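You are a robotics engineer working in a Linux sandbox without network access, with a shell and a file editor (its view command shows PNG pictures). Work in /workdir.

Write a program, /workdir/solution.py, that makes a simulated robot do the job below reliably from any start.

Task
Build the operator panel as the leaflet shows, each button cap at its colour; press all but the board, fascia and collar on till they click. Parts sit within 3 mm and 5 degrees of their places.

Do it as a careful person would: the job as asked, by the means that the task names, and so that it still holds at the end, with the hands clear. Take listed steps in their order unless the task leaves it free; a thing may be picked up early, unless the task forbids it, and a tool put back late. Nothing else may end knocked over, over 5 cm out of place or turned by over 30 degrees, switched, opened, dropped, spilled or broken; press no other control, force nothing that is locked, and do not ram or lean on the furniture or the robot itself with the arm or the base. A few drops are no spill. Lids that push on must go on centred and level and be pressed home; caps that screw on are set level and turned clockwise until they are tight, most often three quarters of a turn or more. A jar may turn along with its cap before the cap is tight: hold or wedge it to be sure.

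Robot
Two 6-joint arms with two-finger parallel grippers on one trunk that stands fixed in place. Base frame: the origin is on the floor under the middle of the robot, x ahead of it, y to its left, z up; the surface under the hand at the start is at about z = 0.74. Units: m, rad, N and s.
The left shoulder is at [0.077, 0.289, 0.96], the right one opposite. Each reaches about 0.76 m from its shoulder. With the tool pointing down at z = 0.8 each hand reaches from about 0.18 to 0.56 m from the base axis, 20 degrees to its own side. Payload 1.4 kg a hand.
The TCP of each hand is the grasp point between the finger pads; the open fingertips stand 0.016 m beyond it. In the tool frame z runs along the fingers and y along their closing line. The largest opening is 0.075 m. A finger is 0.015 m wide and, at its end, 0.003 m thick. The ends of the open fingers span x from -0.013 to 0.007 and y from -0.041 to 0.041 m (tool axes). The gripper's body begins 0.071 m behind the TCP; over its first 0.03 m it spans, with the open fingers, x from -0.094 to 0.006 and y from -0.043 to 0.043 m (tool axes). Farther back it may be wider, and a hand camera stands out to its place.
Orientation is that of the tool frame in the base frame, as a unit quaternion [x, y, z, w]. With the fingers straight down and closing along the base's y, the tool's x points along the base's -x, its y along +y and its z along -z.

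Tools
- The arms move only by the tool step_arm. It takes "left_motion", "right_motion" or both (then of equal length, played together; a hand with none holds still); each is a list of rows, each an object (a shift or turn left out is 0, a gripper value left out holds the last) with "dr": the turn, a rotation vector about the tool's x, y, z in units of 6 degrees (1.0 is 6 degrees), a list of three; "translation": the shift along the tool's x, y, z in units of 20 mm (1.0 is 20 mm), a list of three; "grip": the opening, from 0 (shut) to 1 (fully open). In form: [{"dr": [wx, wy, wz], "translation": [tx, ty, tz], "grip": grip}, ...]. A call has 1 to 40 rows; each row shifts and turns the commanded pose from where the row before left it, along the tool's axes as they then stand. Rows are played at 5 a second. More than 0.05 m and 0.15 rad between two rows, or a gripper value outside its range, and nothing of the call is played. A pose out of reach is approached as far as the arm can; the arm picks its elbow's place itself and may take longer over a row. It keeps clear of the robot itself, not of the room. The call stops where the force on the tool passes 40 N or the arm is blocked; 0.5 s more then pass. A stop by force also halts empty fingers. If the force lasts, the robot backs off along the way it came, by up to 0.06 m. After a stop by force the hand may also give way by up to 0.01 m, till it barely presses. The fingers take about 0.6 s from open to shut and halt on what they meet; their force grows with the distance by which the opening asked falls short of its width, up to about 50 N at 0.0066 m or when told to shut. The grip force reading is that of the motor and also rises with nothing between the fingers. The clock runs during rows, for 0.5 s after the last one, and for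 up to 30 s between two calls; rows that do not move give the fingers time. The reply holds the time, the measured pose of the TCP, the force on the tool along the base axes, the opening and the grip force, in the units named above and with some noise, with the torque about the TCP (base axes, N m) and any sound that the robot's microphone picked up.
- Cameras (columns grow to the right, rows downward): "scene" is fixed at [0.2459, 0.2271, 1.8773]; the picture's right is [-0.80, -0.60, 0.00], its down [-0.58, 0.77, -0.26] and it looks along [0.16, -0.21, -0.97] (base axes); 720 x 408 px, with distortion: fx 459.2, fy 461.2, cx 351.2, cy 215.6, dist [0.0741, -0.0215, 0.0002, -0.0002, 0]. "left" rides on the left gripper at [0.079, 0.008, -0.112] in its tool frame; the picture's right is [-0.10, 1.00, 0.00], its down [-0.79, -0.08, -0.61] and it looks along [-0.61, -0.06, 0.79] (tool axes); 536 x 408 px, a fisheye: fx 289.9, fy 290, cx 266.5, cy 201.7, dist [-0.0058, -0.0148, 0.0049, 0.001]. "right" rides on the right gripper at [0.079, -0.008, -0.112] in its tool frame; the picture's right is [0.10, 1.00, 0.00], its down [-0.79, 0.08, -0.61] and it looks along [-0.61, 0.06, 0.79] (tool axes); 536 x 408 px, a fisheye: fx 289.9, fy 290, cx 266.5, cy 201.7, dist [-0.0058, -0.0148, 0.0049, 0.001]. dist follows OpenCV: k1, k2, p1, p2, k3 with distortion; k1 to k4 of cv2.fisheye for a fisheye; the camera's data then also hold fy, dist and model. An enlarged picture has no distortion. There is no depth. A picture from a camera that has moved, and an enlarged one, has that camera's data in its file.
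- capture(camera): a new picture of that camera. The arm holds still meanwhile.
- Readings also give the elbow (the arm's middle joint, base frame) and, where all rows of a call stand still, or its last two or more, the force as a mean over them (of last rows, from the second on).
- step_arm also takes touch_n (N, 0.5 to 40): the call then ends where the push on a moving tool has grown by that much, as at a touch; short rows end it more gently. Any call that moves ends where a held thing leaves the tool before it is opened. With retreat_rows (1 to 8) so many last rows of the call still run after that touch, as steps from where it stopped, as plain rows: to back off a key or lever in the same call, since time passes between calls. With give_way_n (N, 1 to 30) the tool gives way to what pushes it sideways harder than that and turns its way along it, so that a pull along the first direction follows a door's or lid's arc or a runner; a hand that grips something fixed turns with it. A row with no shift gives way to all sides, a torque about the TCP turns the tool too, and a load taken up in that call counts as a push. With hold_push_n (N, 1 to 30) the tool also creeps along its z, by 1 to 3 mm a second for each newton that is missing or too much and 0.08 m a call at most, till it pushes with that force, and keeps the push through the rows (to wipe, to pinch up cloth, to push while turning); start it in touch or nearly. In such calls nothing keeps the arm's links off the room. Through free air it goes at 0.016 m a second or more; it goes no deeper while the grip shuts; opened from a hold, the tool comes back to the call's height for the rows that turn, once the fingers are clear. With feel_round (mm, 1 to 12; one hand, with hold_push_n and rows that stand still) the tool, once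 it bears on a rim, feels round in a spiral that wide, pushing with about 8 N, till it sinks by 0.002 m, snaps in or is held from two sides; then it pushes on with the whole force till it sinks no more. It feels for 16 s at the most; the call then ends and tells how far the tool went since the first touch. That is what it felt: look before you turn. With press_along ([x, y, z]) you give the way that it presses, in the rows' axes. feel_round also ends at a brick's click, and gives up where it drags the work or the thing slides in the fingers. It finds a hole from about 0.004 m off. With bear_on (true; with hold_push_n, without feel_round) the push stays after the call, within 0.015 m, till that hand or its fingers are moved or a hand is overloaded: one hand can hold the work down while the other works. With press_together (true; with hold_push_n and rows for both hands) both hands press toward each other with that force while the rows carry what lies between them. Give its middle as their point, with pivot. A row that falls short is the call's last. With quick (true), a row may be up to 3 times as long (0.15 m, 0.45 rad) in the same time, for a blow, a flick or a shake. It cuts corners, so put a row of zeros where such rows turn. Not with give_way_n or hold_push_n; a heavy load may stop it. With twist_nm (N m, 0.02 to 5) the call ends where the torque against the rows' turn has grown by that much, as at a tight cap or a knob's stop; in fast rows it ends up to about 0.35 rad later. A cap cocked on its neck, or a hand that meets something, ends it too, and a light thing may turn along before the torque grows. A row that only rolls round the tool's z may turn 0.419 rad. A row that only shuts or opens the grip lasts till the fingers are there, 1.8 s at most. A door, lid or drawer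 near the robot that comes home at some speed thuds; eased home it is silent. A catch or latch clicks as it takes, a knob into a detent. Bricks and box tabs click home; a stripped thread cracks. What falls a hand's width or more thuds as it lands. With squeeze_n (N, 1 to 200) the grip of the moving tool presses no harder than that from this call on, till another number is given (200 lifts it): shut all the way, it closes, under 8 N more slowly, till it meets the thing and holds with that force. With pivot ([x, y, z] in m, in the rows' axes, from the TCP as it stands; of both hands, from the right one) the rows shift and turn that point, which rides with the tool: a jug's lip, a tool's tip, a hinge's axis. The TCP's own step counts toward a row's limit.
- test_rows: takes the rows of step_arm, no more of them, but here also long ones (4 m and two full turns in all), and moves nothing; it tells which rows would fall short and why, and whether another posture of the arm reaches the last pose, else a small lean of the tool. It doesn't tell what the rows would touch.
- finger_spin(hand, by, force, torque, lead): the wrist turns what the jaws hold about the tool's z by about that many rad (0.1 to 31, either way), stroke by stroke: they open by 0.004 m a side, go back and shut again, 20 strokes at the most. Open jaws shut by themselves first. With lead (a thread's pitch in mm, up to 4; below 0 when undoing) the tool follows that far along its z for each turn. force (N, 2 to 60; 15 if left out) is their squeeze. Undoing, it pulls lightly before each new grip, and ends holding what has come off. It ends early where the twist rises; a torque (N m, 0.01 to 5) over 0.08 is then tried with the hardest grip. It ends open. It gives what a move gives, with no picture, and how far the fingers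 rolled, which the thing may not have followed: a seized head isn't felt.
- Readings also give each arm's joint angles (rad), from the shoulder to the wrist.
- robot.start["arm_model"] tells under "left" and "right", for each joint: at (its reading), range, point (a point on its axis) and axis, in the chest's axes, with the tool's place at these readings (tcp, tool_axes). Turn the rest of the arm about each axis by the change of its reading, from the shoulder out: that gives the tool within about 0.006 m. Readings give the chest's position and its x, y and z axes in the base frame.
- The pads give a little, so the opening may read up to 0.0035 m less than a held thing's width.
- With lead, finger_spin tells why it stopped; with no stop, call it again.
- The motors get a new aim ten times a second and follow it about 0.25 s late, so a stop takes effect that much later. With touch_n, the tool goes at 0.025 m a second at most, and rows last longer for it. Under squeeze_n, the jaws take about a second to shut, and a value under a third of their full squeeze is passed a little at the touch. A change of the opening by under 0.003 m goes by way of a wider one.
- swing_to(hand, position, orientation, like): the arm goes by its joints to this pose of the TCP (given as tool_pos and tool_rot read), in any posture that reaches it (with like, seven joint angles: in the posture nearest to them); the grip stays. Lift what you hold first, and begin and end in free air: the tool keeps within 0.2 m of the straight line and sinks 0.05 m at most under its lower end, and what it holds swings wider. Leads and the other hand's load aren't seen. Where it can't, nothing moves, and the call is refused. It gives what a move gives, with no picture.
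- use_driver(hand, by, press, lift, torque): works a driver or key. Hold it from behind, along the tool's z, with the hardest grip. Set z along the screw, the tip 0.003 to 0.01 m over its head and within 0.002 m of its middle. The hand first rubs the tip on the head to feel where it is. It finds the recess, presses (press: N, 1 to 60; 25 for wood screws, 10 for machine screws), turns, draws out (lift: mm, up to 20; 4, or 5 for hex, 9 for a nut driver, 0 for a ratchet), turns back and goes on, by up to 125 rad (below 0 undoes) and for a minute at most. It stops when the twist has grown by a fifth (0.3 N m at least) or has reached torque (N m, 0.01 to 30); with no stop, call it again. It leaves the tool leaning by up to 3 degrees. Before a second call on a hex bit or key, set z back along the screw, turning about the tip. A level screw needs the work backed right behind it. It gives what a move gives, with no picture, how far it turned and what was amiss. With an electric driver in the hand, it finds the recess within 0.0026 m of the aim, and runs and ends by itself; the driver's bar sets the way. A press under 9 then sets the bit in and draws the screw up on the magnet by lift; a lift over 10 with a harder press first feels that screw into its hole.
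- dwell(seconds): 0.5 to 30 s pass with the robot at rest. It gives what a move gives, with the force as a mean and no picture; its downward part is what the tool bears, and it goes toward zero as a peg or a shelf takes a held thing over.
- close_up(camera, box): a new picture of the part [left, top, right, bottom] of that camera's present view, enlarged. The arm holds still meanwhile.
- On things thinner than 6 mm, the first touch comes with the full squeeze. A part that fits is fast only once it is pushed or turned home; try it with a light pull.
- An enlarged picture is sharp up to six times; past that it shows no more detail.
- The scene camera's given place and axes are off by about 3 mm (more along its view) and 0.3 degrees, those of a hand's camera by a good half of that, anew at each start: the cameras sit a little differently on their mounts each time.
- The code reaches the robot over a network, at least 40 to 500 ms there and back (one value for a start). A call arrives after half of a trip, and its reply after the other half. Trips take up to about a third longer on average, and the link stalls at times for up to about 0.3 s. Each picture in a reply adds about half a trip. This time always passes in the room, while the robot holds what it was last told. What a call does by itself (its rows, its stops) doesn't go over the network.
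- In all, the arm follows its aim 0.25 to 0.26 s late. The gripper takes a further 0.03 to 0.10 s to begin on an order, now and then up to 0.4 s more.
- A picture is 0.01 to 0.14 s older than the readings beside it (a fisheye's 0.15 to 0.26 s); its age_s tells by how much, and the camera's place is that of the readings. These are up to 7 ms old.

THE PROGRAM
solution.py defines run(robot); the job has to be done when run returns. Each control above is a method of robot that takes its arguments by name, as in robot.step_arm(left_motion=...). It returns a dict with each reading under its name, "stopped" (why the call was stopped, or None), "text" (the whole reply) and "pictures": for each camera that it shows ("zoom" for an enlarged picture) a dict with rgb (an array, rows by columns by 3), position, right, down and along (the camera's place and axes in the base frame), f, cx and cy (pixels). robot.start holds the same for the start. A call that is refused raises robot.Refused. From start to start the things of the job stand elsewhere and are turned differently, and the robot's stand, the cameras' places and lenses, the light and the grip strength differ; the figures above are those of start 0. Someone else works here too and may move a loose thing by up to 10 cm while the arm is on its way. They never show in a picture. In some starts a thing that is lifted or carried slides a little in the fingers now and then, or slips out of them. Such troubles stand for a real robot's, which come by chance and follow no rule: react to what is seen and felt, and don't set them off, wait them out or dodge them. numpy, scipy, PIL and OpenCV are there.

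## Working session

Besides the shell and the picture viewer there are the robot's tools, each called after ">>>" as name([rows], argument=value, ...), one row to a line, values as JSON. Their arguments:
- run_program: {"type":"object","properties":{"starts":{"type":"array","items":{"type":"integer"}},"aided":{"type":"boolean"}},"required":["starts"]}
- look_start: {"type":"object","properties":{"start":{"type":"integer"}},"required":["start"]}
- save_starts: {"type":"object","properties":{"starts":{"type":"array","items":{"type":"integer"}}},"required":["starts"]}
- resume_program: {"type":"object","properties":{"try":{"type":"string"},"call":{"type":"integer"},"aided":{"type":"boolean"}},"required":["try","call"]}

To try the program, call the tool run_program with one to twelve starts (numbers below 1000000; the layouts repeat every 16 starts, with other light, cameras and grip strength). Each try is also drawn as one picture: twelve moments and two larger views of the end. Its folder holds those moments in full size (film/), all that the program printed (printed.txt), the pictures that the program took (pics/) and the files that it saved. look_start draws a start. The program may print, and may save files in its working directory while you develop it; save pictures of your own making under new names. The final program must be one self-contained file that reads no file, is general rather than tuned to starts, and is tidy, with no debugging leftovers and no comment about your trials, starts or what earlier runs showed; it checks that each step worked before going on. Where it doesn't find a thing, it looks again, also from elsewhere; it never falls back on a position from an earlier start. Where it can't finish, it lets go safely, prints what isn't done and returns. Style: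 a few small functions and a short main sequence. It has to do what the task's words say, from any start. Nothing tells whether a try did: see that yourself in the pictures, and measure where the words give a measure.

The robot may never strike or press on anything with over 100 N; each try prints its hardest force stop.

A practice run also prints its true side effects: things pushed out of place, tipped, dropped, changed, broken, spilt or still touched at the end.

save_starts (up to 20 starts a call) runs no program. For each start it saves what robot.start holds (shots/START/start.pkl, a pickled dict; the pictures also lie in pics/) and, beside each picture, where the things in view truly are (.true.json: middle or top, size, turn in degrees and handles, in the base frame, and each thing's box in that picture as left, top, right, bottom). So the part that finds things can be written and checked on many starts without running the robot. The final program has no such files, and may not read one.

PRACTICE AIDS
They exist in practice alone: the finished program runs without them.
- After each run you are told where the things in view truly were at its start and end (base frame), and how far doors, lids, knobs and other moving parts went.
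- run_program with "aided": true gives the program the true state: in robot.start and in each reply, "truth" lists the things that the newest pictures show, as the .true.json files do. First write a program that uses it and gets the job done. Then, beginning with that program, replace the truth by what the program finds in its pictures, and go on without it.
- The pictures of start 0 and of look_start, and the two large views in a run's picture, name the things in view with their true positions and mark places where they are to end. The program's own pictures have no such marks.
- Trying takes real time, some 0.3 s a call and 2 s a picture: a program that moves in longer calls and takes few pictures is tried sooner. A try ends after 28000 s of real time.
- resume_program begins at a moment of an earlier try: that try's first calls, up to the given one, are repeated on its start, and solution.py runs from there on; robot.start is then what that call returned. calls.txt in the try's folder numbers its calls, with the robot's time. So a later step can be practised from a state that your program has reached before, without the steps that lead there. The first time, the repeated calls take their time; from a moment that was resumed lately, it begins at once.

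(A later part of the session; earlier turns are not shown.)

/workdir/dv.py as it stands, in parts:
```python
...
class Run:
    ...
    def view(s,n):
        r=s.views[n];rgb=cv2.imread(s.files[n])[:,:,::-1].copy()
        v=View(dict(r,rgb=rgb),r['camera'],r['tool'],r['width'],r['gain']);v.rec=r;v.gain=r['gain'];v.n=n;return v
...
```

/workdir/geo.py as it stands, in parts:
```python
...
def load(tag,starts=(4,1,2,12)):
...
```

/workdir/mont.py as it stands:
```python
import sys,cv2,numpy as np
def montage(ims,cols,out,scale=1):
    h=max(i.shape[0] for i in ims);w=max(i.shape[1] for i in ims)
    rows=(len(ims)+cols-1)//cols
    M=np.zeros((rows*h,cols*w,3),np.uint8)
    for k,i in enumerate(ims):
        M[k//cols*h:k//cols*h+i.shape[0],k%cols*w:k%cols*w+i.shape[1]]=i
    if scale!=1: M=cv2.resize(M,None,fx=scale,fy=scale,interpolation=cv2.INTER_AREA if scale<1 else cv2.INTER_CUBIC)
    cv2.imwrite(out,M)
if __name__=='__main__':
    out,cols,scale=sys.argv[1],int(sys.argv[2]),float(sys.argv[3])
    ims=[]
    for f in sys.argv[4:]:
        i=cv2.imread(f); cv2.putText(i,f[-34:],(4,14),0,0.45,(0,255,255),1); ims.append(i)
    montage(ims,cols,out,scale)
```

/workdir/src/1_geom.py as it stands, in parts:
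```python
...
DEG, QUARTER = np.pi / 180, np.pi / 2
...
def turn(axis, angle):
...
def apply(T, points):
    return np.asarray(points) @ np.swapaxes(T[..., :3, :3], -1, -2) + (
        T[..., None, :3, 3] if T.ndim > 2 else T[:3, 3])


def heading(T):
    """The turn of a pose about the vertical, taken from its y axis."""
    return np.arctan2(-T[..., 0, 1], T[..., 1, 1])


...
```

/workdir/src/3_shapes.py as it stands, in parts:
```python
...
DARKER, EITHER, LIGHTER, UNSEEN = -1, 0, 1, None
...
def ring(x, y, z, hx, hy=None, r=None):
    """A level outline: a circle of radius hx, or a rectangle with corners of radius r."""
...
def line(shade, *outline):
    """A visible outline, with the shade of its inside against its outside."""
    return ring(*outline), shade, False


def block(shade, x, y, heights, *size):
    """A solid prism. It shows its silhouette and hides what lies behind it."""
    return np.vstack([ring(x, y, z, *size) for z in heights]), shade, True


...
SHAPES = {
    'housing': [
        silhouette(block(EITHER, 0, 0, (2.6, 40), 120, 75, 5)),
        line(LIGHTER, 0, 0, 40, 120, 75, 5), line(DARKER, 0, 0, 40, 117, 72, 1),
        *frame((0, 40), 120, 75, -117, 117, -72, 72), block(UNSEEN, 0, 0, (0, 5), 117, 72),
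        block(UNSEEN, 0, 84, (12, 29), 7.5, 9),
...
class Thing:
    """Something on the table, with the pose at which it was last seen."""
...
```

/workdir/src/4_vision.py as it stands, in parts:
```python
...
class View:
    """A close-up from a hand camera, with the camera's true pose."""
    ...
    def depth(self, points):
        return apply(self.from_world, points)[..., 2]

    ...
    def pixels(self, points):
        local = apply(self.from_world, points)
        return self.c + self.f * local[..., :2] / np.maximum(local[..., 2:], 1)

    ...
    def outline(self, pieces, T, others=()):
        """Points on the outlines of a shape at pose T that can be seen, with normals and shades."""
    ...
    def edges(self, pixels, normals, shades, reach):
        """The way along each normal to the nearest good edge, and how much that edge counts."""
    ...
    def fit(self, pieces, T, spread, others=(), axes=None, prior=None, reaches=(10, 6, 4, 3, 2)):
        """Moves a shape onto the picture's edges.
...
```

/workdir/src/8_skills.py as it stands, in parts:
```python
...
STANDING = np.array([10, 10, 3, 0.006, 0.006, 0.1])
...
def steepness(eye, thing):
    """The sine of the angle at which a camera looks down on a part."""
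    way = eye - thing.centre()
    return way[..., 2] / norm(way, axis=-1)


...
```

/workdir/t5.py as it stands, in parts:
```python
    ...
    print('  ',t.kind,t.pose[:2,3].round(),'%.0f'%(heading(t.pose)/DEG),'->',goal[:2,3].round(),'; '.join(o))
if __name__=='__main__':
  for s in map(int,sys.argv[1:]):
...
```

```bash
cd /workdir && cat src/4_vision* src/5_arm*
```

```text
# ---------------------------------------------------------------- pictures

BENCH = np.array([105, 150, 183])
HUES = {'red': (-20, 12), 'orange': (12, 35), 'yellow': (35, 70), 'green': (90, 175),
        'blue': (219, 255)}
FINGER = np.array([[x, y, z] for x, z, thick in (
    (4.2, 16, 2), (5.7, 14, 2.8), (-6.2, 16, 2), (-9.2, 13, 2.8), (5.7, -14, 7.7), (-30, -11, 7.7))
    for y in (0.4, thick)])
FINGER_ROOT = np.array([[x, y, z] for x, z, thick in (
    (6, -11, 7.5), (-30, -11, 7.5), (6, -66, 32), (-100, -56, 24)) for y in (0, thick)])
PALM = np.array([[x, y, z] for x in (10, -108) for y in (-75, 75) for z in (-58, -110)])


def both_fingers(points, width):
    return [(points + [0, width / 2, 0]) * [1, side, 1] for side in (1, -1)]


def picture_pose(picture):
    axes = np.c_[picture['right'], picture['down'], picture['along']]
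    return twist(np.r_[np.multiply(picture['position'], 1000) - TABLE,
                       Rotation.from_matrix(axes).as_rotvec()])


def hidden(points, eye, boxes):
    """Tells for each point and box whether the box lies between the point and the eye."""
    ray = eye - points
    start = points + ray / norm(ray, axis=1, keepdims=True)
    crossings = (boxes - start[:, None, None]) / (ray[:, None, None] + 1e-9)
    enter, leave = crossings.min(2).max(-1), crossings.max(2).min(-1)
    return (enter < leave) & (leave > 0) & (enter < 1)


class View:
    """A close-up from a hand camera, with the camera's true pose."""

    def __init__(self, picture, camera, tool, width, gain):
        self.rgb, self.camera, self.tool, self.gain = picture['rgb'], camera, tool, gain
        self.f, self.c = picture['f'], np.array([picture['cx'], picture['cy']])
        self.smooth = cv2.GaussianBlur(self.rgb.astype(np.float32), (0, 0), 0.8)
        self.eye, self.from_world = camera[:3, 3], inv(camera)
        hand = [PALM, *both_fingers(FINGER, width), *both_fingers(FINGER_ROOT, width)]
        self.hand = self.cover([apply(tool, points) for points in hand], 3 + self.f / 130)

    def depth(self, points):
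        return apply(self.from_world, points)[..., 2]

    def in_front(self, points):
        return points[self.depth(points) > 30]

    def pixels(self, points):
        local = apply(self.from_world, points)
        return self.c + self.f * local[..., :2] / np.maximum(local[..., 2:], 1)

    def rays(self, pixels):
        flat = (pixels - self.c) / self.f
        return np.concatenate([flat, np.ones_like(flat[..., :1])], -1) @ self.camera[:3, :3].T

    def ground(self, pixels, z):
        """Where the rays through some pixels meet the height z."""
        rays = self.rays(pixels)
        return self.eye + rays * (z - self.eye[2]) / np.minimum(rays[..., 2:], -1e-3)

    def cover(self, hulls, margin=0):
        """A mask of what some convex bodies cover."""
        mask = np.zeros(self.rgb.shape[:2], np.uint8)
        for points in filter(len, hulls):
            outline = cv2.convexHull(np.clip(self.pixels(points), -9999, 9999).round().astype(np.int32))
            cv2.fillConvexPoly(mask, outline, 1)
            if margin:
                cv2.polylines(mask, [outline], True, 1, int(2 * margin))
        return mask > 0

    def at(self, image, pixels):
        u, v = np.float32(pixels[..., 0]), np.float32(pixels[..., 1])
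        return cv2.remap(image, u, v, cv2.INTER_LINEAR, borderMode=cv2.BORDER_REPLICATE)

    def clear(self, pixels):
        """Tells which pixels are in the picture and not on the hand."""
        good = ((pixels > 3) & (pixels < np.array(self.hand.shape[::-1]) - 4)).all(-1)
        good[good] = ~self.hand[tuple(pixels[good].astype(int).T[::-1])]
        return good

    def bench_gain(self):
        """The gains that bring the table top to its usual colour."""
        hue, saturation, _ = cv2.split(cv2.cvtColor(self.smooth, cv2.COLOR_RGB2HSV))
        bench = (abs(hue - 205) < 15) & (abs(saturation - 0.5) < 0.2)
        return BENCH / np.median(self.smooth[bench], 0) if bench.mean() > 0.1 else np.ones(3)

    @cached_property
    def colours(self):
        """A mask for each colour name."""
        hue, saturation, value = cv2.split(cv2.cvtColor(np.float32(self.smooth * self.gain), cv2.COLOR_RGB2HSV))
        hue = np.where(hue > 330, hue - 360, hue)
        masks = {name: (hue >= low) & (hue < high) & (saturation > 0.33) & (value > 35)
                 for name, (low, high) in HUES.items()}
        masks['bench'] = (hue > 192) & (hue < 219) & (saturation > 0.28) & (value > 50)
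        rest = ~np.any(list(masks.values()), 0)
        masks['black'], masks['white'] = rest & (value < 110), rest & (value >= 110)
        return {name: mask & ~self.hand for name, mask in masks.items()}

    @cached_property
    def stencil(self):
        """The same view with a light table and everything else dark."""
        other = copy(self)
        other.smooth = cv2.GaussianBlur(np.float32(np.dstack([self.colours['bench']] * 3)) * 100, (0, 0), 1.2)
        return other

    def outline(self, pieces, T, others=()):
        """Points on the outlines of a shape at pose T that can be seen, with normals and shades."""
        found, eye = [], apply(inv(T), self.eye)
        for index, (points, shade, _) in enumerate(pieces):
            world = apply(T, points)
            depth = self.depth(world)
            edge_on = np.ptp(points[:, 2]) < 0.5 and abs(eye[2] - points[0, 2]) < 0.15 * norm(eye - points.mean(0))
            if shade is UNSEEN or edge_on or depth.min() < 10:
                continue
            pixels = self.pixels(world)
            i = cv2.convexHull(np.float32(pixels), returnPoints=False).ravel()
            j = np.roll(i, -1)
            side = pixels[j] - pixels[i]
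            length = norm(side, axis=1) + 1e-9
            ends = np.cumsum(length)
            count = int(np.clip(ends[-1] / 6, 12, 3000))
            along = (np.arange(count) + 0.5) * ends[-1] / count
            k = np.searchsorted(ends, along)
            t = 1 - (ends[k] - along) / length[k]
            t = (t * depth[i[k]] / (t * depth[i[k]] + (1 - t) * depth[j[k]]))[:, None]
            found.append(np.c_[points[i[k]] * (1 - t) + points[j[k]] * t,
                               side[k, ::-1] * [1, -1] / length[k, None],
                               np.full((count, 2), (shade, index))])
        found = np.vstack(found + [np.zeros((0, 7))])
        found = found[self.clear(self.pixels(apply(T, found[:, :3])))]
        solid = np.flatnonzero([piece[2] for piece in pieces])
        boxes = np.array([[points.min(0), points.max(0)] for points, _, _ in pieces])[solid]
        behind = hidden(found[:, :3], eye, boxes)
        found = found[~(behind & (found[:, 6:] != solid)).any(1)]
        for other in others:
            local = inv(other.pose)
            found = found[~hidden(apply(local @ T, found[:, :3]), apply(local, self.eye), other.boxes).any(1)]
        return found[:, :3], found[:, 3:5], found[:, 5]

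    def edges(self, pixels, normals, shades, reach):
        """The way along each normal to the nearest good edge, and how much that edge counts."""
        steps = np.arange(-reach - 1.5, reach + 1.6, 0.5)
        across = pixels[:, None] + normals[:, None] * steps[:, None]
        along = (normals[:, ::-1] * [1, -1])[:, None]
        profile = sum(self.at(self.smooth, across + k * along) for k in (-1, 0, 1)) / 3
        change = profile[:, 4:] - profile[:, :-4]
        size = norm(change, axis=2) * (change.sum(2) * shades[:, None] <= 0)
        before, middle, after = size[:, :-2], size[:, 1:-1], size[:, 2:]
        strength = middle * np.sqrt(70 / (profile[:, 3:-3].mean(2) + 5))
        score = ((middle >= before) & (middle > after)) * strength / (strength + 25)
        k = (score * np.exp(-0.72 * (steps[3:-3] / reach) ** 2)).argmax(1)
        a, b, c, strength, score = (m[np.arange(len(k)), k] for m in (before, middle, after, strength, score))
        way = steps[3:-3][k] + 0.25 * (a - c) / np.minimum(a - 2 * b + c, -1e-6)
        good = (score > 0) & (strength > 5)
        return way * good, good * strength / (strength + 12)

    def fit(self, pieces, T, spread, others=(), axes=None, prior=None, reaches=(10, 6, 4, 3, 2)):
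        """Moves a shape onto the picture's edges.

        The shape is expected at the prior pose, within spread along and about the given axes.
        Returns its pose, the share of its outline that was found, and the pose's covariance.
        """
        prior = T if prior is None else prior
        axes = prior if axes is None else axes
        stiffness = np.diag(1 / np.square(spread))
        for reach in reaches:
            points, normals, shades = self.outline(pieces, T, others)
            if len(points) < 10:
                return prior, 0, inv(stiffness)
            zoom = max(self.f / np.median(self.depth(apply(T, points))) / 5, 1)
            reach *= zoom
            pixels = self.pixels(apply(T, points))
            way, worth = self.edges(pixels, normals, shades, reach)
            goals = pixels + normals * way[:, None]
            for scale in (reach / 2, reach / 3, reach / 4):
                world = apply(T, points)
                pixels = self.pixels(world)
                miss = ((goals - pixels) * normals).sum(1)
                weight = worth / (1 + (miss / scale) ** 2) ** 2 * 60 / len(points)
                slope = np.c_[self.f * normals, -((pixels - self.c) * normals).sum(1)]
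                slope = slope / self.depth(world)[:, None] @ (self.from_world @ axes)[:3, :3]
                slope = np.c_[slope, np.cross(apply(inv(axes), world), slope)]
                normal = slope.T @ (slope * weight[:, None]) + stiffness
                pull = slope.T @ (weight * miss) - stiffness @ untwist(inv(axes) @ T @ inv(prior) @ axes)
                T = axes @ twist(np.linalg.solve(normal, pull)) @ inv(axes) @ T
        return T, np.mean((worth > 0) & (abs(miss) < 1.2 * zoom)), inv(normal)

    def search(self, pieces, guesses, span, others=()):
        """Slides a shape over the picture, from each guess; returns the pose that matches best."""
        blurred = cv2.GaussianBlur(self.smooth, (0, 0), 1.5)
        slope = cv2.Sobel(blurred, -1, 1, 0) + 1j * cv2.Sobel(blurred, -1, 0, 1)
        slope = np.take_along_axis(slope, abs(slope).argmax(2)[..., None], 2)[..., 0]
        field = slope ** 2 / (abs(slope) + 1e-6) / (abs(slope) + 25) * ~self.hand
        field = np.float32(np.dstack([field.real, field.imag]))
        best = (-1, guesses[0])
        for T in guesses:
            points, normals, _ = self.outline(pieces, T, others)
            if len(points) < 10:
                continue
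            keep = slice(None, None, 1 + len(points) // 300)
            world, (nx, ny) = apply(T, points[keep]), normals[keep].T
            middle = world.mean(0)
            most = min(span * self.f / self.depth(middle), 110)
            moves = np.mgrid[-most:most:2.5, -most:most:2.5].reshape(2, -1).T
            seen = self.at(field, self.pixels(world) + moves[:, None])
            scores = (seen * np.c_[nx * nx - ny * ny, 2 * nx * ny]).sum(2).mean(1)
            if scores.max() > best[0]:
                moved = self.eye + self.depth(middle) * self.rays(self.pixels(middle) + moves[scores.argmax()])
                best = (scores.max(), shift(*(moved - middle)) @ T)
        return best[1]

    def locate(self, pieces, guess, spread, span, others=(), tries=6):
        """Fits a shape that stands on the table from a rough guess, first by its silhouette."""
        body = [(pieces[0][0], DARKER, True)]
        jitter = np.random.default_rng(0).normal(size=(tries, 6)) * np.minimum(spread, (0, 0, 99, 1, 1, 0.1))
        best = (guess, 0, None)
        for k in range(tries):
            T = self.stencil.search(body, [guess @ twist(jitter[k] * 0.7 * (k > 0))], span, others)
            T = self.stencil.fit(body, T, spread, others, prior=guess, reaches=(30, 20, 12, 8))[0]
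            best = max(best, self.fit(pieces, T, spread, others, prior=guess), key=lambda found: found[1])
            if best[1] > 0.85:
                break
        return best


def blobs(mask, least):
    """The connected patches of a mask, as arrays of pixels, largest first."""
    opened = cv2.morphologyEx(np.uint8(mask), cv2.MORPH_OPEN, np.ones((3, 3), np.uint8))
    _, labels, stats, _ = cv2.connectedComponentsWithStats(opened)
    order = [k for k in np.argsort(-stats[:, 4]) if k and stats[k, 4] >= least]
    return [np.argwhere(labels == k)[:, ::-1].astype(float) for k in order]


def rectangle(view, blob, z):
    """The pose on the table, length and width of the rectangle round a blob at height z."""
    (x, y), (a, b), angle = cv2.minAreaRect(np.float32(view.ground(blob, z)[:, :2]))
    return shift(x, y) @ turn('z', (angle + 90 * (b > a)) * DEG), max(a, b), min(a, b)


# ---------------------------------------------------------------- arms

OPEN = 75
FISHEYE = np.array([536, 408])


def sweep(base, start, end, step):
    """Poses from start to end, the wrist going round the arm's base and the tool turning evenly."""
    ends = []
    for T in (start, end):
        x, y, z = (inv(base) @ T @ WRIST)[:3, 3]
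        yaw, roll, lean = Rotation.from_matrix((T @ DOWN)[:3, :3]).as_euler('ZXY')
        ends.append(np.array([np.arctan2(y, x), np.hypot(x, y), z, wrap(yaw - np.arctan2(y, x)), roll, lean]))

    def poses(count):
        a, r, z, yaw, roll, lean = np.linspace(*ends, count + 1).T
        return (base @ turn('z', a) @ shift(r, 0, z) @ turn('z', yaw) @ turn('x', roll)
                @ turn('y', lean) @ DOWN @ inv(WRIST))

    trial = poses(16)
    moves = untwist(inv(trial[:-1]) @ trial[1:])
    bends = abs(np.diff(np.clip(inverse(inv(base) @ trial), LOW, HIGH), axis=0))
    longest = max(norm(moves[:, :3], axis=1).max() / step, norm(moves[:, 3:], axis=1).max() / 0.13, bends.max() / 0.17)
    return poses(int(16 * longest) + 1)[1:]


class Arm:
    """One arm, moved by true poses of its tool."""

    def __init__(self, robot, side):
        self.robot, self.side = robot, side
        self.calibration = Calibration(side)
        self.sounds, self.hold, self.other = [], None, None
        self.take(robot.dwell(seconds=1))
        self.picture = robot.capture(camera=side)['pictures'][side]
        self.given_mount = inv(self.reading) @ picture_pose(self.picture)
        self.mount = self.given_mount
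        self.gain = np.ones(3)

    def take(self, reply):
        side = self.side
        self.reading = twist(np.r_[np.multiply(reply[side + '_tool_pos'], 1000) - TABLE,
                                   Rotation.from_quat(reply[side + '_tool_rot']).as_rotvec()])
        self.width = reply[side + '_width'] * 1000
        self.force, self.stopped, self.at_rest = reply[side + '_wrist_force'][2], reply['stopped'], False
        self.fell_short = 'out of reach' in reply['text']
        self.sounds += re.findall(r'\b(snap|click|pop)\b', ' '.join(re.findall('heard:.*', reply['text'])))

    @property
    def base(self):
        return shift(*self.calibration.terms[12:15]) @ self.calibration.base

    @property
    def pose(self):
        return self.calibration.true_pose(self.reading)

    def clicked(self):
        """Tells whether a part has clicked home, and not popped out again, since the last pick."""
        return bool(self.sounds) and self.sounds[-1] != 'pop'

    def still_holds(self):
        return self.width > self.hold.width - 4

    def wait(self):
        self.take(self.robot.dwell(seconds=0.5))

    def step(self, rows, **options):
        self.take(self.robot.step_arm(**{self.side + '_motion': rows}, **options))

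    def rows(self, commands):
        """The rows that lead from where the tool is through some commands."""
        commands = np.concatenate([[self.reading], commands])
        moves = untwist(inv(commands[:-1]) @ commands[1:])
        parts = 1 + np.maximum(norm(moves[:, :3], axis=1) / 48, norm(moves[:, 3:], axis=1) / 0.145).astype(int)
        return [{'translation': list(move[:3] / 20), 'dr': list(move[3:] / (6 * DEG))}
                for move in np.repeat(moves / parts[:, None], parts, 0)]

    def follow(self, commands, width):
        """Goes through some commands. A row that falls short ends that; returns the commands left then."""
        rows = self.rows(commands) + [{}]
        if width is not None:
            rows[0]['grip'] = min(width / OPEN, 1)
        for first in range(0, len(rows), 40):
            self.step(rows[first:first + 40])
            if self.stopped:
                raise Trouble(f'the {self.side} arm was {self.stopped}')
            if self.hold and not self.still_holds():
                raise Trouble(f'the {self.hold.thing} has slipped out of the fingers')
            if self.fell_short:
                return commands[norm((commands - self.reading) * (200, 200, 200, 1), axis=(1, 2)).argmin() + 1:]
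        return commands[:0]

    def go(self, *stations, step=40, width=None):
        """Moves through some poses in free air, step millimetres a row at the most."""
        starts = [self.pose, *stations[:-1]]
        path = np.concatenate([sweep(self.base, a, b, step) for a, b in zip(starts, stations)])
        commands = self.calibration.command(path)
        while len(commands):
            commands = self.follow(commands, width)

    def reaches(self, pose):
        """Tells whether the limits of the joints let the tool get to a pose."""
        return norm((self.calibration.true_pose(self.calibration.command(pose)) - pose)[:3, 3]) < 3

    def height_over(self, pose):
        return (self.pose - pose)[2, 3]

    def lower(self, pose):
        """Comes down to a pose in short steps, so that no joint turns back. Tells if it got there."""
        lag = 0
        for _ in range(20):
            height = self.height_over(pose)
            if height < 2 or lag > 11 or (lag > 3 and self.force > 6):
                break
            drop = height / np.ceil(height / 7)
            self.go(shift(z=height - drop) @ pose, step=4)
            short = self.height_over(pose) - (height - drop)
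            lag = lag + short if short > 0.4 * drop else 0
        return height < 3

    def rise(self, height):
        """Goes straight up, also when the command lay deep in what was under the tool."""
        goal = shift(z=height) @ self.pose
        for _ in range(3):
            if self.height_over(goal) < -height / 2:
                self.go(goal, step=8)

    def press(self, pose, point, force):
        """Presses a point of the tool's frame down, with the tool at a pose, and eases off."""
        forces = force * np.r_[np.linspace(0, 1, 8), np.ones(5), np.linspace(1, 0, 6)]
        heights = np.interp(np.arange(len(forces)), (-1, 5), (self.height_over(pose), 0))
        self.step(self.rows(self.calibration.command(shift(z=heights) @ pose, forces, point)) + [{}])

    def press_home(self, depth, point, force):
        """Presses down by some depth, harder each time, until there is a click."""
        pose = shift(z=-depth) @ self.pose
        for push in (force, force + 5, force + 10):
            if not self.clicked():
                self.press(pose, point, push)

    def grip(self, width):
        self.step([{'grip': min(width / OPEN, 1)}, {}, {}, {}])

    def station(self, inward, radius, z, pitch, swivel=0):
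        """A pose by its bearing from the arm's base toward the other arm; angles in degrees."""
        bearing = inward * DEG * (1 if self.side == 'right' else -1)
        return (shift(*self.base[:2, 3]) @ turn('z', bearing) @ shift(radius, 0, z)
                @ turn('z', swivel * DEG) @ turn('y', -pitch * DEG) @ DOWN)

    def fisheye(self, points, tool):
        """Where points lie in the camera's whole picture when the tool is at some pose."""
        local = apply(inv(tool @ self.mount), points)
        off = norm(local[..., :2], axis=-1, keepdims=True) + 1e-9
        return (local[..., :2] / off * np.arctan2(off, local[..., 2:]) * self.picture['f']
                + [self.picture['cx'], self.picture['cy']])

    def come_to_rest(self):
        """Waits till the arm has stood still for longer than a picture takes to arrive."""
        for _ in range(5):
            if not self.at_rest:
                before = self.reading
                self.wait()
                self.at_rest = norm((self.reading - before)[:3, 3]) < 2

    def close_up(self, box):
        self.come_to_rest()
        picture = self.robot.close_up(camera=self.side, box=[int(edge) for edge in box])['pictures']['zoom']
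        self.reading = picture_pose(picture) @ inv(self.given_mount)
        return View(picture, self.pose @ self.mount, self.pose, self.width, self.gain)

    def look(self, points, margin=10):
        """A close-up of some points and a margin round them."""
        padded = np.concatenate([np.atleast_2d(points) + way for way in np.r_[np.eye(3), -np.eye(3)] * margin])
        pixels = np.clip(self.fisheye(padded, self.pose), 0, FISHEYE)
        half = np.maximum(np.ptp(pixels, axis=0) / 2, 45)
        middle = np.clip((pixels.min(0) + pixels.max(0)) / 2, half, FISHEYE - half)
        return self.close_up([*(middle - half), *(middle + half)])

    def learn(self, view, seen, covariance, home):
        """Improves the calibration with a landmark that was seen at one pose and is at another."""
        self.calibration.learn(self.reading, inv(view.tool) @ seen, home, covariance)
```

```bash
cd /workdir && cat dv.py t55.py t53.py ov.sh lg.py sh.py; ls runs | tail -50 | tr '\n' ' '
```

```text
# development helpers (offline)
import glob,pickle,sys,json
for _f in sorted(glob.glob('/workdir/src/[0-9]*.py')): exec(compile(open(_f).read(),_f,'exec'))
from mont import montage
def aim(point, yaw, pitch):
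    """A tool pose with a level closing line; pitch leans the fingers forward."""
    return shift(*point) @ turn('z', yaw) @ turn('y', -pitch) @ DOWN
np.set_printoptions(precision=2,suppress=True,linewidth=190)
def readpose(r,h):
    T=shift(*(np.multiply(r[h+'_tool_pos'],1000)-TABLE));T[:3,:3]=Rotation.from_quat(r[h+'_tool_rot']).as_matrix();return T
PAL=dict(red=(0,0,255),orange=(0,128,255),yellow=(0,255,255),green=(0,200,0),blue=(255,0,0),bench=(200,170,130),black=(40,40,40),white=(255,255,255))
def labels(v,gain=None):
    im=np.zeros_like(v.rgb)
    for k,m in v.colours.items(): im[m]=PAL[k]
    return im
def overlay(v,items,scale=1,text='',im=None):
    im=cv2.resize(v.rgb[:,:,::-1].copy(),None,fx=scale,fy=scale) if im is None else im
    for pieces,T,*others in items:
        P,n,sh=v.outline(pieces,T,*others)
        if len(P)<2: continue
        uv=v.pixels(apply(T,P));way,w=v.edges(uv,n,sh,2)
        for u,e,ww in zip(uv,way,w): cv2.circle(im,tuple(np.round(((u+.5)*scale-.5)*16).astype(int)),14,(0,255,0) if abs(e)<1.2 and ww>0 else(0,0,255),-1,cv2.LINE_AA,4)
    for i,t in enumerate(text.split('\n')): cv2.putText(im,t,(4,16+18*i),0,.55,(0,0,0),3);cv2.putText(im,t,(4,16+18*i),0,.55,(0,255,255),1)
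    return im
def oldview(p): return View(p,picture_pose(p),readpose(p['r'],p['cam']),p['r'][p['cam']+'_width']*1000,np.ones(3))
class Run:
    def __init__(s,name):
        s.dir=glob.glob(f'/workdir/runs/{name}')[0];s.d=pickle.load(open(s.dir+'/rec.pkl','rb'));s.views={v['n']:v for v in s.d['views']};s.fits=s.d['fits'];s.calls=s.d['calls']
        fs=sorted(glob.glob(s.dir+'/pics/*_zoom.png'),key=lambda f:int(f.split('/')[-1].split('_')[0]));s.files=dict(zip(list(s.views)[::-1],fs[::-1]))
    def view(s,n):
        r=s.views[n];rgb=cv2.imread(s.files[n])[:,:,::-1].copy()
        v=View(dict(r,rgb=rgb),r['camera'],r['tool'],r['width'],r['gain']);v.rec=r;v.gain=r['gain'];v.n=n;return v
    def show(s,ns,cols=4,scale=.8,out='v/a.png',last=False):
        ims=[]
        for n in ns:
            v=s.view(n);F=[f for f in s.fits if f['n']==n];by={}
            for f in F:
                if f['q']>=by.get(f['kind'],{'q':-1})['q'] or last: by[f['kind']]=f
            ims.append(overlay(v,[(f['pieces'] or SHAPES[f['kind']],f['T'],[Thing(*o) for o in f['others']]) for f in by.values()],text='%d %s %s\n'%(n,v.rec['side'],v.rec['caller'])+'\n'.join('%s %.2f'%(f['kind'],f['q']) for f in by.values())))
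        montage(ims,cols,out,scale)
_h=open('/workdir/hooks.py').read();exec(_h[_h.index('def plain'):_h.index('def snap')]+_h[_h.index('def unplain'):_h.index('def restore')])
def state(name,n=None):
    d=pickle.load(open(glob.glob(f'/workdir/runs/{name}')[0]+'/rec.pkl','rb'))['snaps'];return unplain(None,d[n or max(d)])
# per snapped/seated part: total hold correction (pad frame) and residual at the snap, along the tool's x in the world
from dv import *
import re
rows=[]
for d in sorted(glob.glob('runs/02[68]*/log.txt')+glob.glob('runs/03[036]*/log.txt')):
    R=pickle.load(open(d[:-7]+'rec.pkl','rb'));V={v['n']:v for v in R['views']}
    for blk in re.split(r'(?======)',open(d).read()):
        m=re.match(r'===== (\d+) (.*?) ([lr]) p(\S+) w(\d+).*FINAL',blk)
        if not m or 'SNAP' not in blk or 'THUMB' in blk: continue
        H=[(int(l.split()[1]),np.array(l.split()[3:],float)) for l in blk.split('\n') if l.startswith('  hold')]
        s=[l for l in blk.split('\n') if 'SNAP' in l][0];res=np.array(s.split(':')[1].split()[:3],float)
        tot=sum(h for _,h in H);tool=V[H[-1][0]]['tool'];r=tool[:3,:3].T@res
        los=np.array([-.56,0,.83]);per=np.array([.83,0,.56])
        rows.append((m.group(2).split()[-1],int(m.group(5)),tot[:3]@los,tot[:3]@per,tot[4],r@los,r@per,r[1],res[2],blk.count('CAUGHT'),d[5:-8],m.group(1)))
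pickle.dump(rows,open('v/rows.pkl','wb'))
for k in ('relay','screen','rivet','cap','knob','window','mushroom'):
    A=np.array([r[2:10] for r in rows if r[0]==k]);A=A[abs(A[:,2])<4.5]
    print(k,len(A),'los shift %.1f±%.1f'%(A[:,0].mean(),A[:,0].std()),'resid los %.1f±%.1f per %.1f±%.1f y %.1f±%.1f'%tuple(x for c in(3,4,5) for x in(A[:,c].mean(),A[:,c].std())),'slope %.2f'%np.polyfit(A[:,0],A[:,3],1)[0],'caught',int((A[:,7]>0).sum()))
for r in rows:
    if r[0]=='relay': print(r[10],r[11],'w%d'%r[1],'los %.1f per %.1f rot %.1f | res los %.1f per %.1f y %.1f z %.1f'%r[2:9],'C'*r[9])
from dv import *
Q={}
for d in sorted(glob.glob('runs/02[3-9]*/rec.pkl')+glob.glob('runs/03*/rec.pkl')):
    F=pickle.load(open(d,'rb'))['fits'];by={}
    for f in F:
        if f['caller']=='check_hold': by.setdefault(f['n'],[]).append(f)
    for n,fs in by.items():
        Q.setdefault(fs[0]['kind'],[]).append(fs[0]['q'])
        if len(fs)>1 and fs[1]['q']>fs[0]['q']+.1 and not(d.startswith('runs/035_start6')):
            pad=fs[0]['k']['axes'];e=untwist(inv(pad)@fs[1]['T']@inv(fs[0]['T0'])@pad)
            print(d[5:-8],n,fs[0]['kind'],'%.2f -> %.2f'%(fs[0]['q'],fs[1]['q']),'x%.1f z%.1f %.0f°'%(e[0],e[2],e[4]/DEG))
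for k,v in Q.items(): print(k,len(v),np.percentile(v,[0,2,10,50]).round(2))
# ov.sh RUNPREFIX : one compact line per start
for d in runs/$1*; do echo "--- $d"; python lg.py ${d#runs/} | sed 's/=====//; s/\[[^]]*\] -> \[[^]]*\]//; s/ FINAL//; s/CAUGHT [0-9]*/C/; s/  */ /g; s/^ //' | cut -c1-110 | paste -sd'|' | sed 's/|C/ C/g'; done
# lg.py RUN [from to]: compact log
import sys,re,glob
L=[l.rstrip() for l in open(glob.glob('runs/'+sys.argv[1])[0]+'/log.txt')]
L=[re.sub(r'stops so far: \d+(, the hardest at \d+ N)?( \| )?','',l) for l in L]
L=[l for l in L if not re.match(r'\s+! \d+\s*$',l) and 'as much as was ask' not in l and 'changed by as much' not in l]
a,b=map(int,sys.argv[2:4]) if len(sys.argv)>2 else (0,0)
n=0
for l in L:
    m=re.match(r'(?:=====|@|  RECOVER|  sight|  hold|  shift|   !|   ) ?(\d+) ',l+' ')
    if m: n=int(m.group(1))
    if (a<=n<=b) if b else re.match('=====|  RECOVER|   !|  REPLAN|  THUMB|  CAUGHT',l): print(l[:150])
from dv import *
r=Run(sys.argv[1]);ns=list(map(int,sys.argv[2].split(','))) if len(sys.argv)>2 else list(r.views)
r.show(ns,cols=int(sys.argv[3]) if len(sys.argv)>3 else 3,scale=float(sys.argv[4]) if len(sys.argv)>4 else .9)
021_start27 021_start28 021_start29 021_start30 021_start31 022_start17 023_start1 023_start3 023_start5 023_start9 024_start5 025_start0 025_start13 025_start2 025_start4 026_start32 026_start34 026_start36 026_start45 027_start36 028_start38 028_start39 028_start40 028_start50 030_start106 030_start107 030_start108 030_start110 031_start1 032_start1 033_start105 033_start109 033_start111 033_start99 034_start1 034_start5 034_start7 034_start8 035_start2 035_start4 035_start6 035_start9 036_start100 036_start101 036_start102 036_start103 036_start104 036_start96 036_start97 036_start98 
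```

```bash
cd /workdir && cat x/dbg.py; cat x/full.py; cat build.py
```

```text
def wrapf(name,after=None,before=None):
    f=globals()[name]
    def g(*a,**k):
        pre=before(*a,**k) if before else None
        r=f(*a,**k)
        if after: after(r,pre,*a,**k)
        return r
    globals()[name]=g
f1=lambda v:' '.join('%.1f'%x for x in v)
lastq=lambda:'%d q%.2f'%(REC.fits[-1]['n'],REC.fits[-1]['q'])
CUR={}
def pitch_of(m,T=None):
    T=(m.start if T is None else T)@m.grasp.tool;return np.arctan2(T[2,0]*-1,-T[2,2])/DEG
wrapf('sight',lambda r,p,arm,b,t:log('  sight',lastq() if r is not t.pose else '%d hidden'%REC.n,'st%.2f'%steepness((arm.pose@arm.mount)[:3,3],t),f1(tw(inv(t.pose)@r)[[0,1,2,5]])))
def _pk(b,m): CUR.clear();log('=====',REC.n,m.thing,m.arm.side[0],'p%.0f w%.0f'%(pitch_of(m),m.grasp.width),m.start[:2,3].round(),'->',m.end[:2,3].round(),'FINAL' if m.final else 'aside',*(['tipped',m.thing.tipped,'-> p%.0f tilt %.0f'%(pitch_of(m,m.end),tilt(m.end)/DEG)] if m.thing.tipped else []),*(['SKEW'] if not m.thing.round and abs(m.turn[0,1])>.1 else []))
wrapf('pick',lambda r,p,b,m:log('  REPLAN') if not r else log('  picked w%.1f'%m.arm.hold.width,f1(tw(inv(m.grasp.tool@PAD)@m.arm.hold.tool@PAD)[[0,2,4]])),_pk)
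wrapf('check_hold',lambda r,p,v,b,h:log('  hold',lastq(),f1(tw(inv(PAD)@inv(h.tool)@p@PAD))),lambda v,b,h:h.tool.copy())
wrapf('find_shift',lambda r,p,v,l,pt,o:log('  shift',lastq(),'joint %.2f'%REC.fits[-2]['q'],f1(apply(r,pt)-pt),'refine',f1(apply(REC.fits[-1]['T']@inv(REC.fits[-1]['T0']),pt)-pt)))
def _lu(r,p,arm,*a): CUR.update(h=arm.hold,pose=r)
wrapf('line_up',_lu)
def _re(s,pose):
    m=norm((s.calibration.true_pose(s.calibration.command(pose))-pose)[:3,3])
    if m>.7: log('  reach miss %.1f'%m)
    return _re0(s,pose)
_re0=Arm.reaches;Arm.reaches=_re
def rel(arm): return f1(tw(inv(shift(*CUR['pose'][:3,3]))@arm.pose@inv(CUR['h'].tool)@inv(CUR['pose'])@shift(*CUR['pose'][:3,3])))
def wrapm(name):
    f=getattr(Arm,name)
    def g(s,*a,**k):
        n=REC.n;r=f(s,*a,**k)
        log('   ',REC.n,name,'x%d'%(REC.n-n),f1(a[2:]),':',rel(s) if CUR and s.hold else f1((s.pose-a[0])[:3,3]),'Fz %.1f'%s.force,'SNAP' if s.clicked() and s.hold or s.clicked() and name=='press' else '')
        return r
    setattr(Arm,name,g)
wrapm('lower');wrapm('press')
wrapf('enter',lambda r,p,*a:r or log('  CAUGHT',REC.n))
wrapf('thumb',before=lambda *a:log('  THUMB'))
wrapf('inspect',lambda r,p,*a:log('  inspect',lastq(),f1(tw(inv(REC.fits[-1]['T0'])@REC.fits[-1]['T']))))
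wrapf('recover',before=lambda arms,b,t,a:log('  RECOVER',REC.n,t,'AFRESH'*a))
wrapf('read_colours',lambda r,p,a,b,s:log('  colours',REC.n,*[x.colour for x in s]))
SEATS=steps_of_leaflet();steps_of_leaflet=lambda:SEATS
def _sn(r,p,arms,bench,*a): snap(arms,bench,'',seats=[(s.done,s.colour) for s in sum(SEATS,[])])
wrapf('make_room',_sn);wrapf('fill_seat',_sn)
wrapf('first_look',lambda r,p,arms:snap(arms,r,'surveyed'))
def go_on(R,run,n,count=99):
    arms,bench,x=restore(R,run,n);seats=sum(SEATS,[])
    for s,(d,c) in zip(seats,x.get('seats',())): s.done,s.colour=d,c
    if 'seats' not in x: search(arms,bench,bench.one('housing').centre());persist(arms,bench,partial(make_room,arms,bench,seats))
    for step in SEATS:
        while count and not all(s.done for s in step): persist(arms,bench,partial(fill_seat,arms,bench,step));count-=1
exec(open('/workdir/x/dbg.py').read())
def experiment(R): real_run(R)
import sys,glob
src=''.join(open(f).read() for f in sorted(glob.glob('/workdir/src/[0-9]*.py')))
if len(sys.argv)>1:
    src+=open('/workdir/hooks.py').read()+open('/workdir/x/dbg.py').read()
    src+=open(sys.argv[1]).read().replace("exec(open('/workdir/x/dbg.py').read())",'') if sys.argv[1].endswith('.py') else 'def experiment(R): go_on(R,%r,%s)\n'%(sys.argv[1],','.join(sys.argv[2:]))
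open('/workdir/solution.py','w').write(src.rstrip()+'\n');compile(src,'s','exec');print(src.count('\n'),'lines')
```

```bash
cd /workdir && cat > t60.py <<'E'
# collect relay in-hand views (first check_hold after a pick) and standing views
from dv import *
out=[]
for d in sorted(glob.glob('runs/02[3-8]*/rec.pkl')+glob.glob('runs/03[036]*/rec.pkl')):
    name=d[5:-8];R=pickle.load(open(d,'rb'));by={}
    for f in R['fits']:
        if f['kind']=='relay': by.setdefault((f['n'],f['caller']),[]).append(f)
    for (n,c),fs in by.items():
        if c in('check_hold','sight','inspect'): out.append((name,n,c,fs))
pickle.dump(out,open('v/relay.pkl','wb'))
from collections import Counter
print(Counter(o[2] for o in out))
H=[o for o in out if o[2]=='check_hold']
ims=[]
for name,n,c,fs in H[::9][:8]:
    v=Run(name).view(n);T=fs[0]['T'];uv=v.pixels(apply(T,[0,0,10]));x,y=np.clip(uv,110,426).astype(int)
    ims.append(cv2.resize(v.rgb[y-110:y+110,x-110:x+110,::-1],None,fx=1.8,fy=1.8,interpolation=cv2.INTER_CUBIC));print(name,n,v.f/v.depth(T[:3,3]))
montage(ims,4,'v/a.png',1)
E
python t60.py
```

```text
Counter({'sight': 163, 'check_hold': 99, 'inspect': 1})
023_start1 228 4.5136985545838595
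023_start5 308 3.8596808865457453
025_start13 270 4.090643143475608
026_start45 262 3.918554427044065
028_start50 299 4.016114264778583
030_start108 221 4.036993047329692
033_start111 241 4.309211781017352
036_start101 307 4.144626620775447
```

View /workdir/v/a.png

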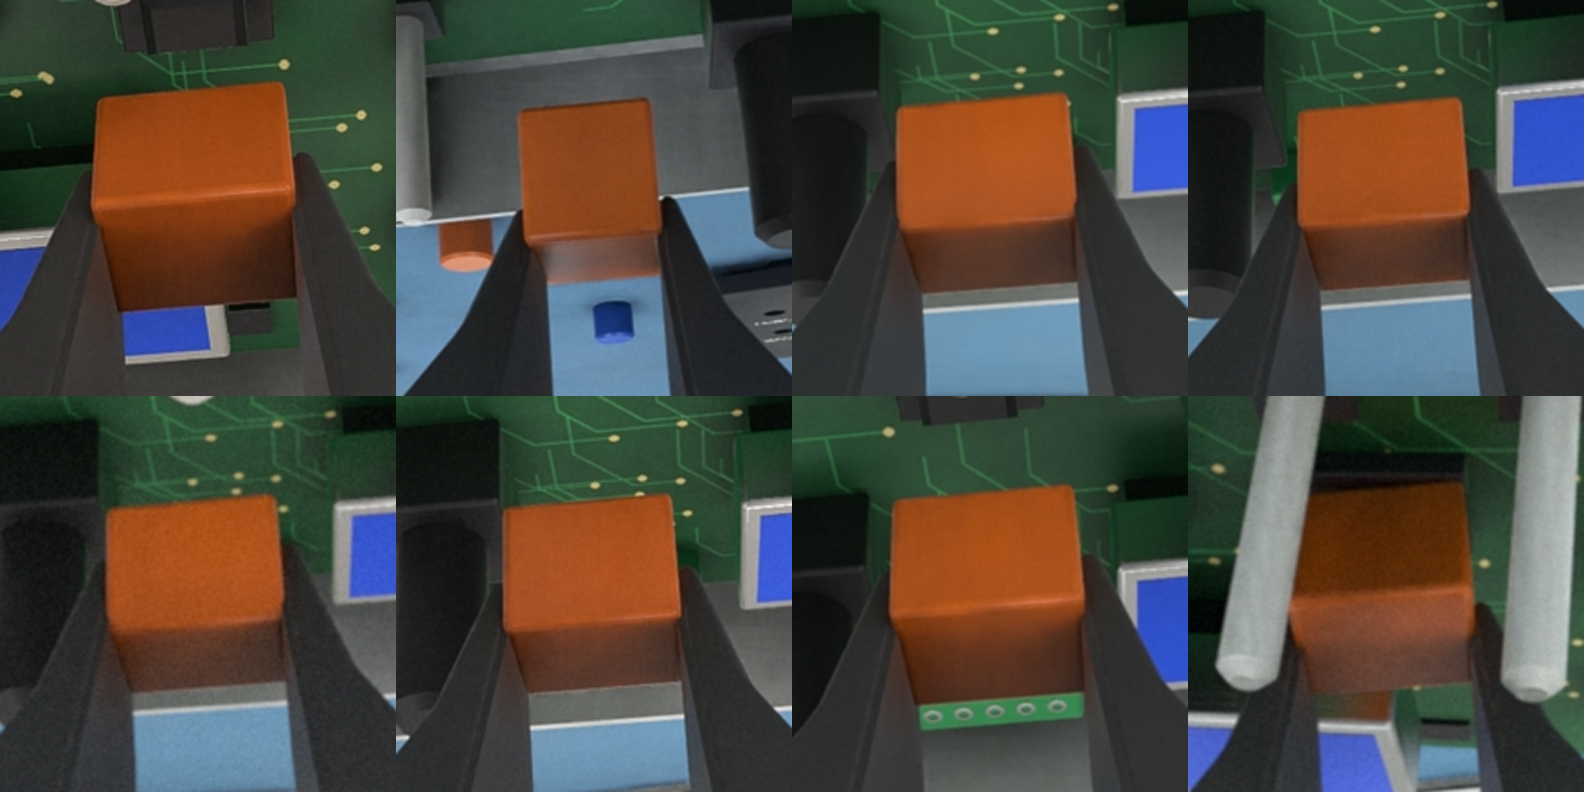

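```bash
cd /workdir && python t55.py | head -8; cat > t61.py <<'E'
# residuals (mm, + = outward) of the relay's edges at the kinematic pose, after removing the picture shift
from dv import *
O=pickle.load(open('v/relay.pkl','rb'));runs={};C=[]
for name,n,c,fs in O:
    if name not in runs: runs={name:Run(name)}
    v=runs[name].view(n);f=fs[0] if c=='check_hold' else fs[-1]
    C.append((name,n,c,v.rec,v.rgb,f))
pickle.dump(C,open('v/relayv.pkl','wb'))
E
python t61.py; ls -la v/relayv.pkl; sed -n 1,60p hooks.py
```

```text
relay 42 los shift 0.4±0.9 resid los 1.0±0.6 per 0.3±0.5 y 0.1±0.6 slope 0.27 caught 6
screen 23 los shift -0.4±0.5 resid los 0.0±0.8 per 0.3±0.5 y 0.2±1.0 slope 0.05 caught 3
rivet 74 los shift 0.1±0.3 resid los 0.9±0.9 per 0.3±0.8 y 0.1±0.8 slope 0.49 caught 5
cap 100 los shift 0.5±0.6 resid los 0.9±0.8 per 0.7±0.7 y -0.1±0.6 slope 0.14 caught 12
knob 33 los shift -0.0±0.5 resid los 0.2±0.9 per 0.8±0.8 y -0.0±0.5 slope 0.24 caught 9
window 16 los shift -0.2±0.5 resid los 0.5±0.6 per 0.0±0.7 y 0.7±0.7 slope -0.49 caught 0
mushroom 17 los shift -0.1±0.3 resid los 0.4±0.7 per 0.7±0.8 y -0.1±0.6 slope 0.37 caught 1
026_start32 232 w22 los -0.4 per 0.8 rot 1.9 | res los 0.9 per 0.1 y 0.1 z -0.5 
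-rw-r--r-- 1 agent agent 227350026 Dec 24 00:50 v/relayv.pkl

# ==== development hooks (never part of the final program)
import pickle, time, sys, traceback
np.set_printoptions(precision=2, suppress=True, linewidth=190)
LOG = open('log.txt', 'w', buffering=1)
def log(*a): print(*a, file=LOG)
class Rec:
    def __init__(s, robot):
        s._r = robot; s.start = robot.start; s.Refused = robot.Refused; s.n = 0; s.t0 = time.time(); s.views = []; s.fits = []; s.calls = []; s.tag = ''; s.last = robot.start; s.wait = 0; s.more = {}
    def __getattr__(s, name):
        def call(**k):
            t = time.time(); r = getattr(s._r, name)(**k); s.wait += time.time() - t; s.n += 1; s.last = r
            s.calls.append((s.n, name, k, {a: b for a, b in r.items() if a != 'pictures'}))
            extra = said(r) if name in ('step_arm', 'dwell') else ''
            if extra and not extra.startswith('heard: snap') and 'as much as was ask' not in extra: log('   !', s.n, extra[:200])
            return r
        return call
    def save(s):
        pickle.dump(dict(views=s.views, fits=s.fits, calls=s.calls, start=s.start, **s.more), open('rec.pkl', 'wb'))
REC = None
_close_up = Arm.close_up
def _cu(self, box):
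    v = _close_up(self, box); v.n = REC.n
    REC.views.append(dict(n=REC.n, side=self.side, f=v.f, cx=v.c[0], cy=v.c[1], camera=v.camera, tool=v.tool, width=self.width, reading=self.reading, tag=REC.tag, gain=self.gain, caller=sys._getframe(1).f_code.co_name + '<' + sys._getframe(2).f_code.co_name))
    return v
Arm.close_up = _cu
_fit = View.fit
def _f(self, pieces, T, spread, others=(), **k):
    out = _fit(self, pieces, T, spread, others, **k)
    kind = next((a for a, b in SHAPES.items() if b is pieces), None)
    REC.fits.append(dict(n=getattr(self, 'n', -1), kind=kind, pieces=None if kind else [(np.float32(a), b, c) for a, b, c in pieces], T0=T, spread=spread, others=[(o.kind, o.pose) for o in others], k=k, T=out[0], q=out[1], cov=out[2], caller=sys._getframe(1).f_code.co_name))
    return out
View.fit = _f
real_run = run
def run(robot):
    global REC
    REC = Rec(robot)
    try: experiment(REC)
    except Exception: traceback.print_exc(file=sys.stdout, limit=-4)
    REC.save(); print('calls', REC.n, 'real %.0f wait %.0f' % (time.time() - REC.t0, REC.wait))
def plain(arms, bench, **extra):
    return pickle.dumps(dict(arms=[dict({k: v for k, v in a.__dict__.items() if k not in ('robot', 'calibration', 'picture', 'reply', 'other', 'hold')}, picture={k: v for k, v in a.picture.items() if k != 'rgb'}, terms=a.calibration.terms, sights=a.calibration.sights) for a in arms],
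        things=[{k: v for k, v in t.__dict__.items() if k not in ('pieces', 'solids', 'points', 'boxes', 'size', 'middle')} for t in bench.things], bench={k: v for k, v in bench.__dict__.items() if k not in ('things', 'stands', 'votes')}, extra=extra))
def snap(arms, bench, label='', **extra):
    REC.more.setdefault('snaps', {})[REC.n] = plain(arms, bench, **extra); log('@%d %s' % (REC.n, label))
def unplain(R, data):
    d = pickle.loads(data); arms = []
    for s in d['arms']:
        a = Arm.__new__(Arm); a.calibration = Calibration(s['side']); a.calibration.terms = s.pop('terms'); a.calibration.sights = s.pop('sights'); s.pop('base', None); a.__dict__.update(s); a.robot = R; a.hold = None; a.at_rest = False; arms.append(a)
    arms[0].other, arms[1].other = arms[::-1]
    things = []
    for s in d['things']:
        t = Thing(s['kind'], s['pose'], s['colour']); t.__dict__.update(s); things.append(t)
    bench = Bench(things[0]); bench.__dict__.update(d['bench']); bench.things = things
    bench.votes = -50 * norm((bench.stands - bench.one('leaflet').pose)[:, :3] * [200, 200, 0, 1], axis=(1, 2))
    return arms, bench, d['extra']
def restore(R, run, n):
    R.n = n
    return unplain(R, pickle.load(open('/workdir/runs/%s/rec.pkl' % run, 'rb'))['snaps'][n])
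def tw(T): return untwist(T) * [1, 1, 1, 57.3, 57.3, 57.3]
```

```bash
cd /workdir && cat > t62.py <<'E'
from dv import *
C=pickle.load(open('v/relayv.pkl','rb'))
def mk(r,rgb): return View(dict(r,rgb=rgb),r['camera'],r['tool'],r['width'],r['gain'])
def model(p):
    hx,hy,z0,H,r,li,lz=p
    return [(np.vstack([ring(0,0,z0,hx,hy,1.01),ring(0,0,H-r,hx,hy,1.01),ring(0,0,H-.3*r,hx-.3*r,hy-.3*r,1.01),ring(0,0,H,hx-r,hy-r,1.01)]),EITHER,True),line(EITHER,0,0,lz,hx-li,hy-li,1.1)]
if __name__=='__main__':
  pieces=[block(EITHER,0,0,(1,19.3),11,8.9,.6)]
  for c0 in('sight','check_hold'):
    acc={}
    for name,n,c,r,rgb,f in C:
        if c!=c0 or f['q']<.7: continue
        v=mk(r,rgb);oth=[Thing(*o) for o in f['others']]
        sp=np.array([1,.5,.3,.003,.003,.01]) if c=='check_hold' else STANDING*[1,1,.1,1,1,1]
        k=dict(f['k'])
        if c=='check_hold': k['axes']=k['axes']@turn('y',-34*DEG)
        T,q,_=v.fit(pieces,f['T0'],sp,oth,**k)
        P,N,S=v.outline(SHAPES['relay'],T,oth);uv=v.pixels(apply(T,P));way,w=v.edges(uv,N,S,5);mm=v.f/v.depth(T[:3,3])
        eye=apply(inv(T),v.eye)
        out=np.sign(((uv-v.pixels(apply(T,[0,0,10])))*N).sum(1))
        ax=(abs(P[:,0])>10.8)&(abs(P[:,1])<7.5);ay=(abs(P[:,1])>8.7)&(abs(P[:,0])<9.5)
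        near=(ax&(P[:,0]*eye[0]>0)&(abs(eye[0])>40))|(ay&(P[:,1]*eye[1]>0)&(abs(eye[1])>40))
        far=(ax&(P[:,0]*eye[0]<0)&(abs(eye[0])>40))|(ay&(P[:,1]*eye[1]<0)&(abs(eye[1])>40))
        top=P[:,2]>19.2;bot=P[:,2]<1.1
        cl={'top far':top&far,'top side x':top&ax&~near&~far,'top side y':top&ay&~near&~far,'bottom':bot&(ax|ay),'vertical':~top&~bot,'top near':top&near}
        for a,m in cl.items():
            m=m&(w>.3)
            if m.sum()>3:
                sg=out[m] if a!='top near' else np.sign(((uv[m]-v.pixels(apply(T,[0,0,19.3])))*N[m]).sum(1))
                acc.setdefault(a,[]).append((np.median(way[m]*sg)/mm,w[m].mean(),steepness(v.eye,Thing('relay',T))))
    print(c0)
    for a,x in acc.items():
        x=np.array(x);print('  ',a,len(x),np.percentile(x[:,0],[10,25,50,75,90]),'w%.2f'%x[:,1].mean(),'st%.2f'%x[:,2].mean())
E
python t62.py
```

```text
sight
   top far 153 [-0.05 -0.03 -0.01  0.    0.03] w0.82 st0.70
   top side x 112 [-0.08 -0.03 -0.01  0.01  0.03] w0.81 st0.74
   bottom 140 [-0.07 -0.03 -0.02  0.    0.04] w0.74 st0.72
   vertical 148 [-0.04 -0.01  0.02  0.05  0.07] w0.76 st0.71
   top near 148 [-0.18 -0.09 -0.01  0.08  0.14] w0.62 st0.71
   top side y 41 [-0.04 -0.01  0.03  0.05  0.09] w0.79 st0.62
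check_hold
   top far 96 [-0.34 -0.15 -0.05 -0.01  0.05] w0.80 st0.60
   bottom 96 [-0.05 -0.03 -0.01  0.01  0.03] w0.84 st0.60
   vertical 95 [-0.02  0.03  0.09  0.14  0.2 ] w0.83 st0.60
   top near 94 [-0.69 -0.53 -0.19 -0.05  0.07] w0.63 st0.61
```

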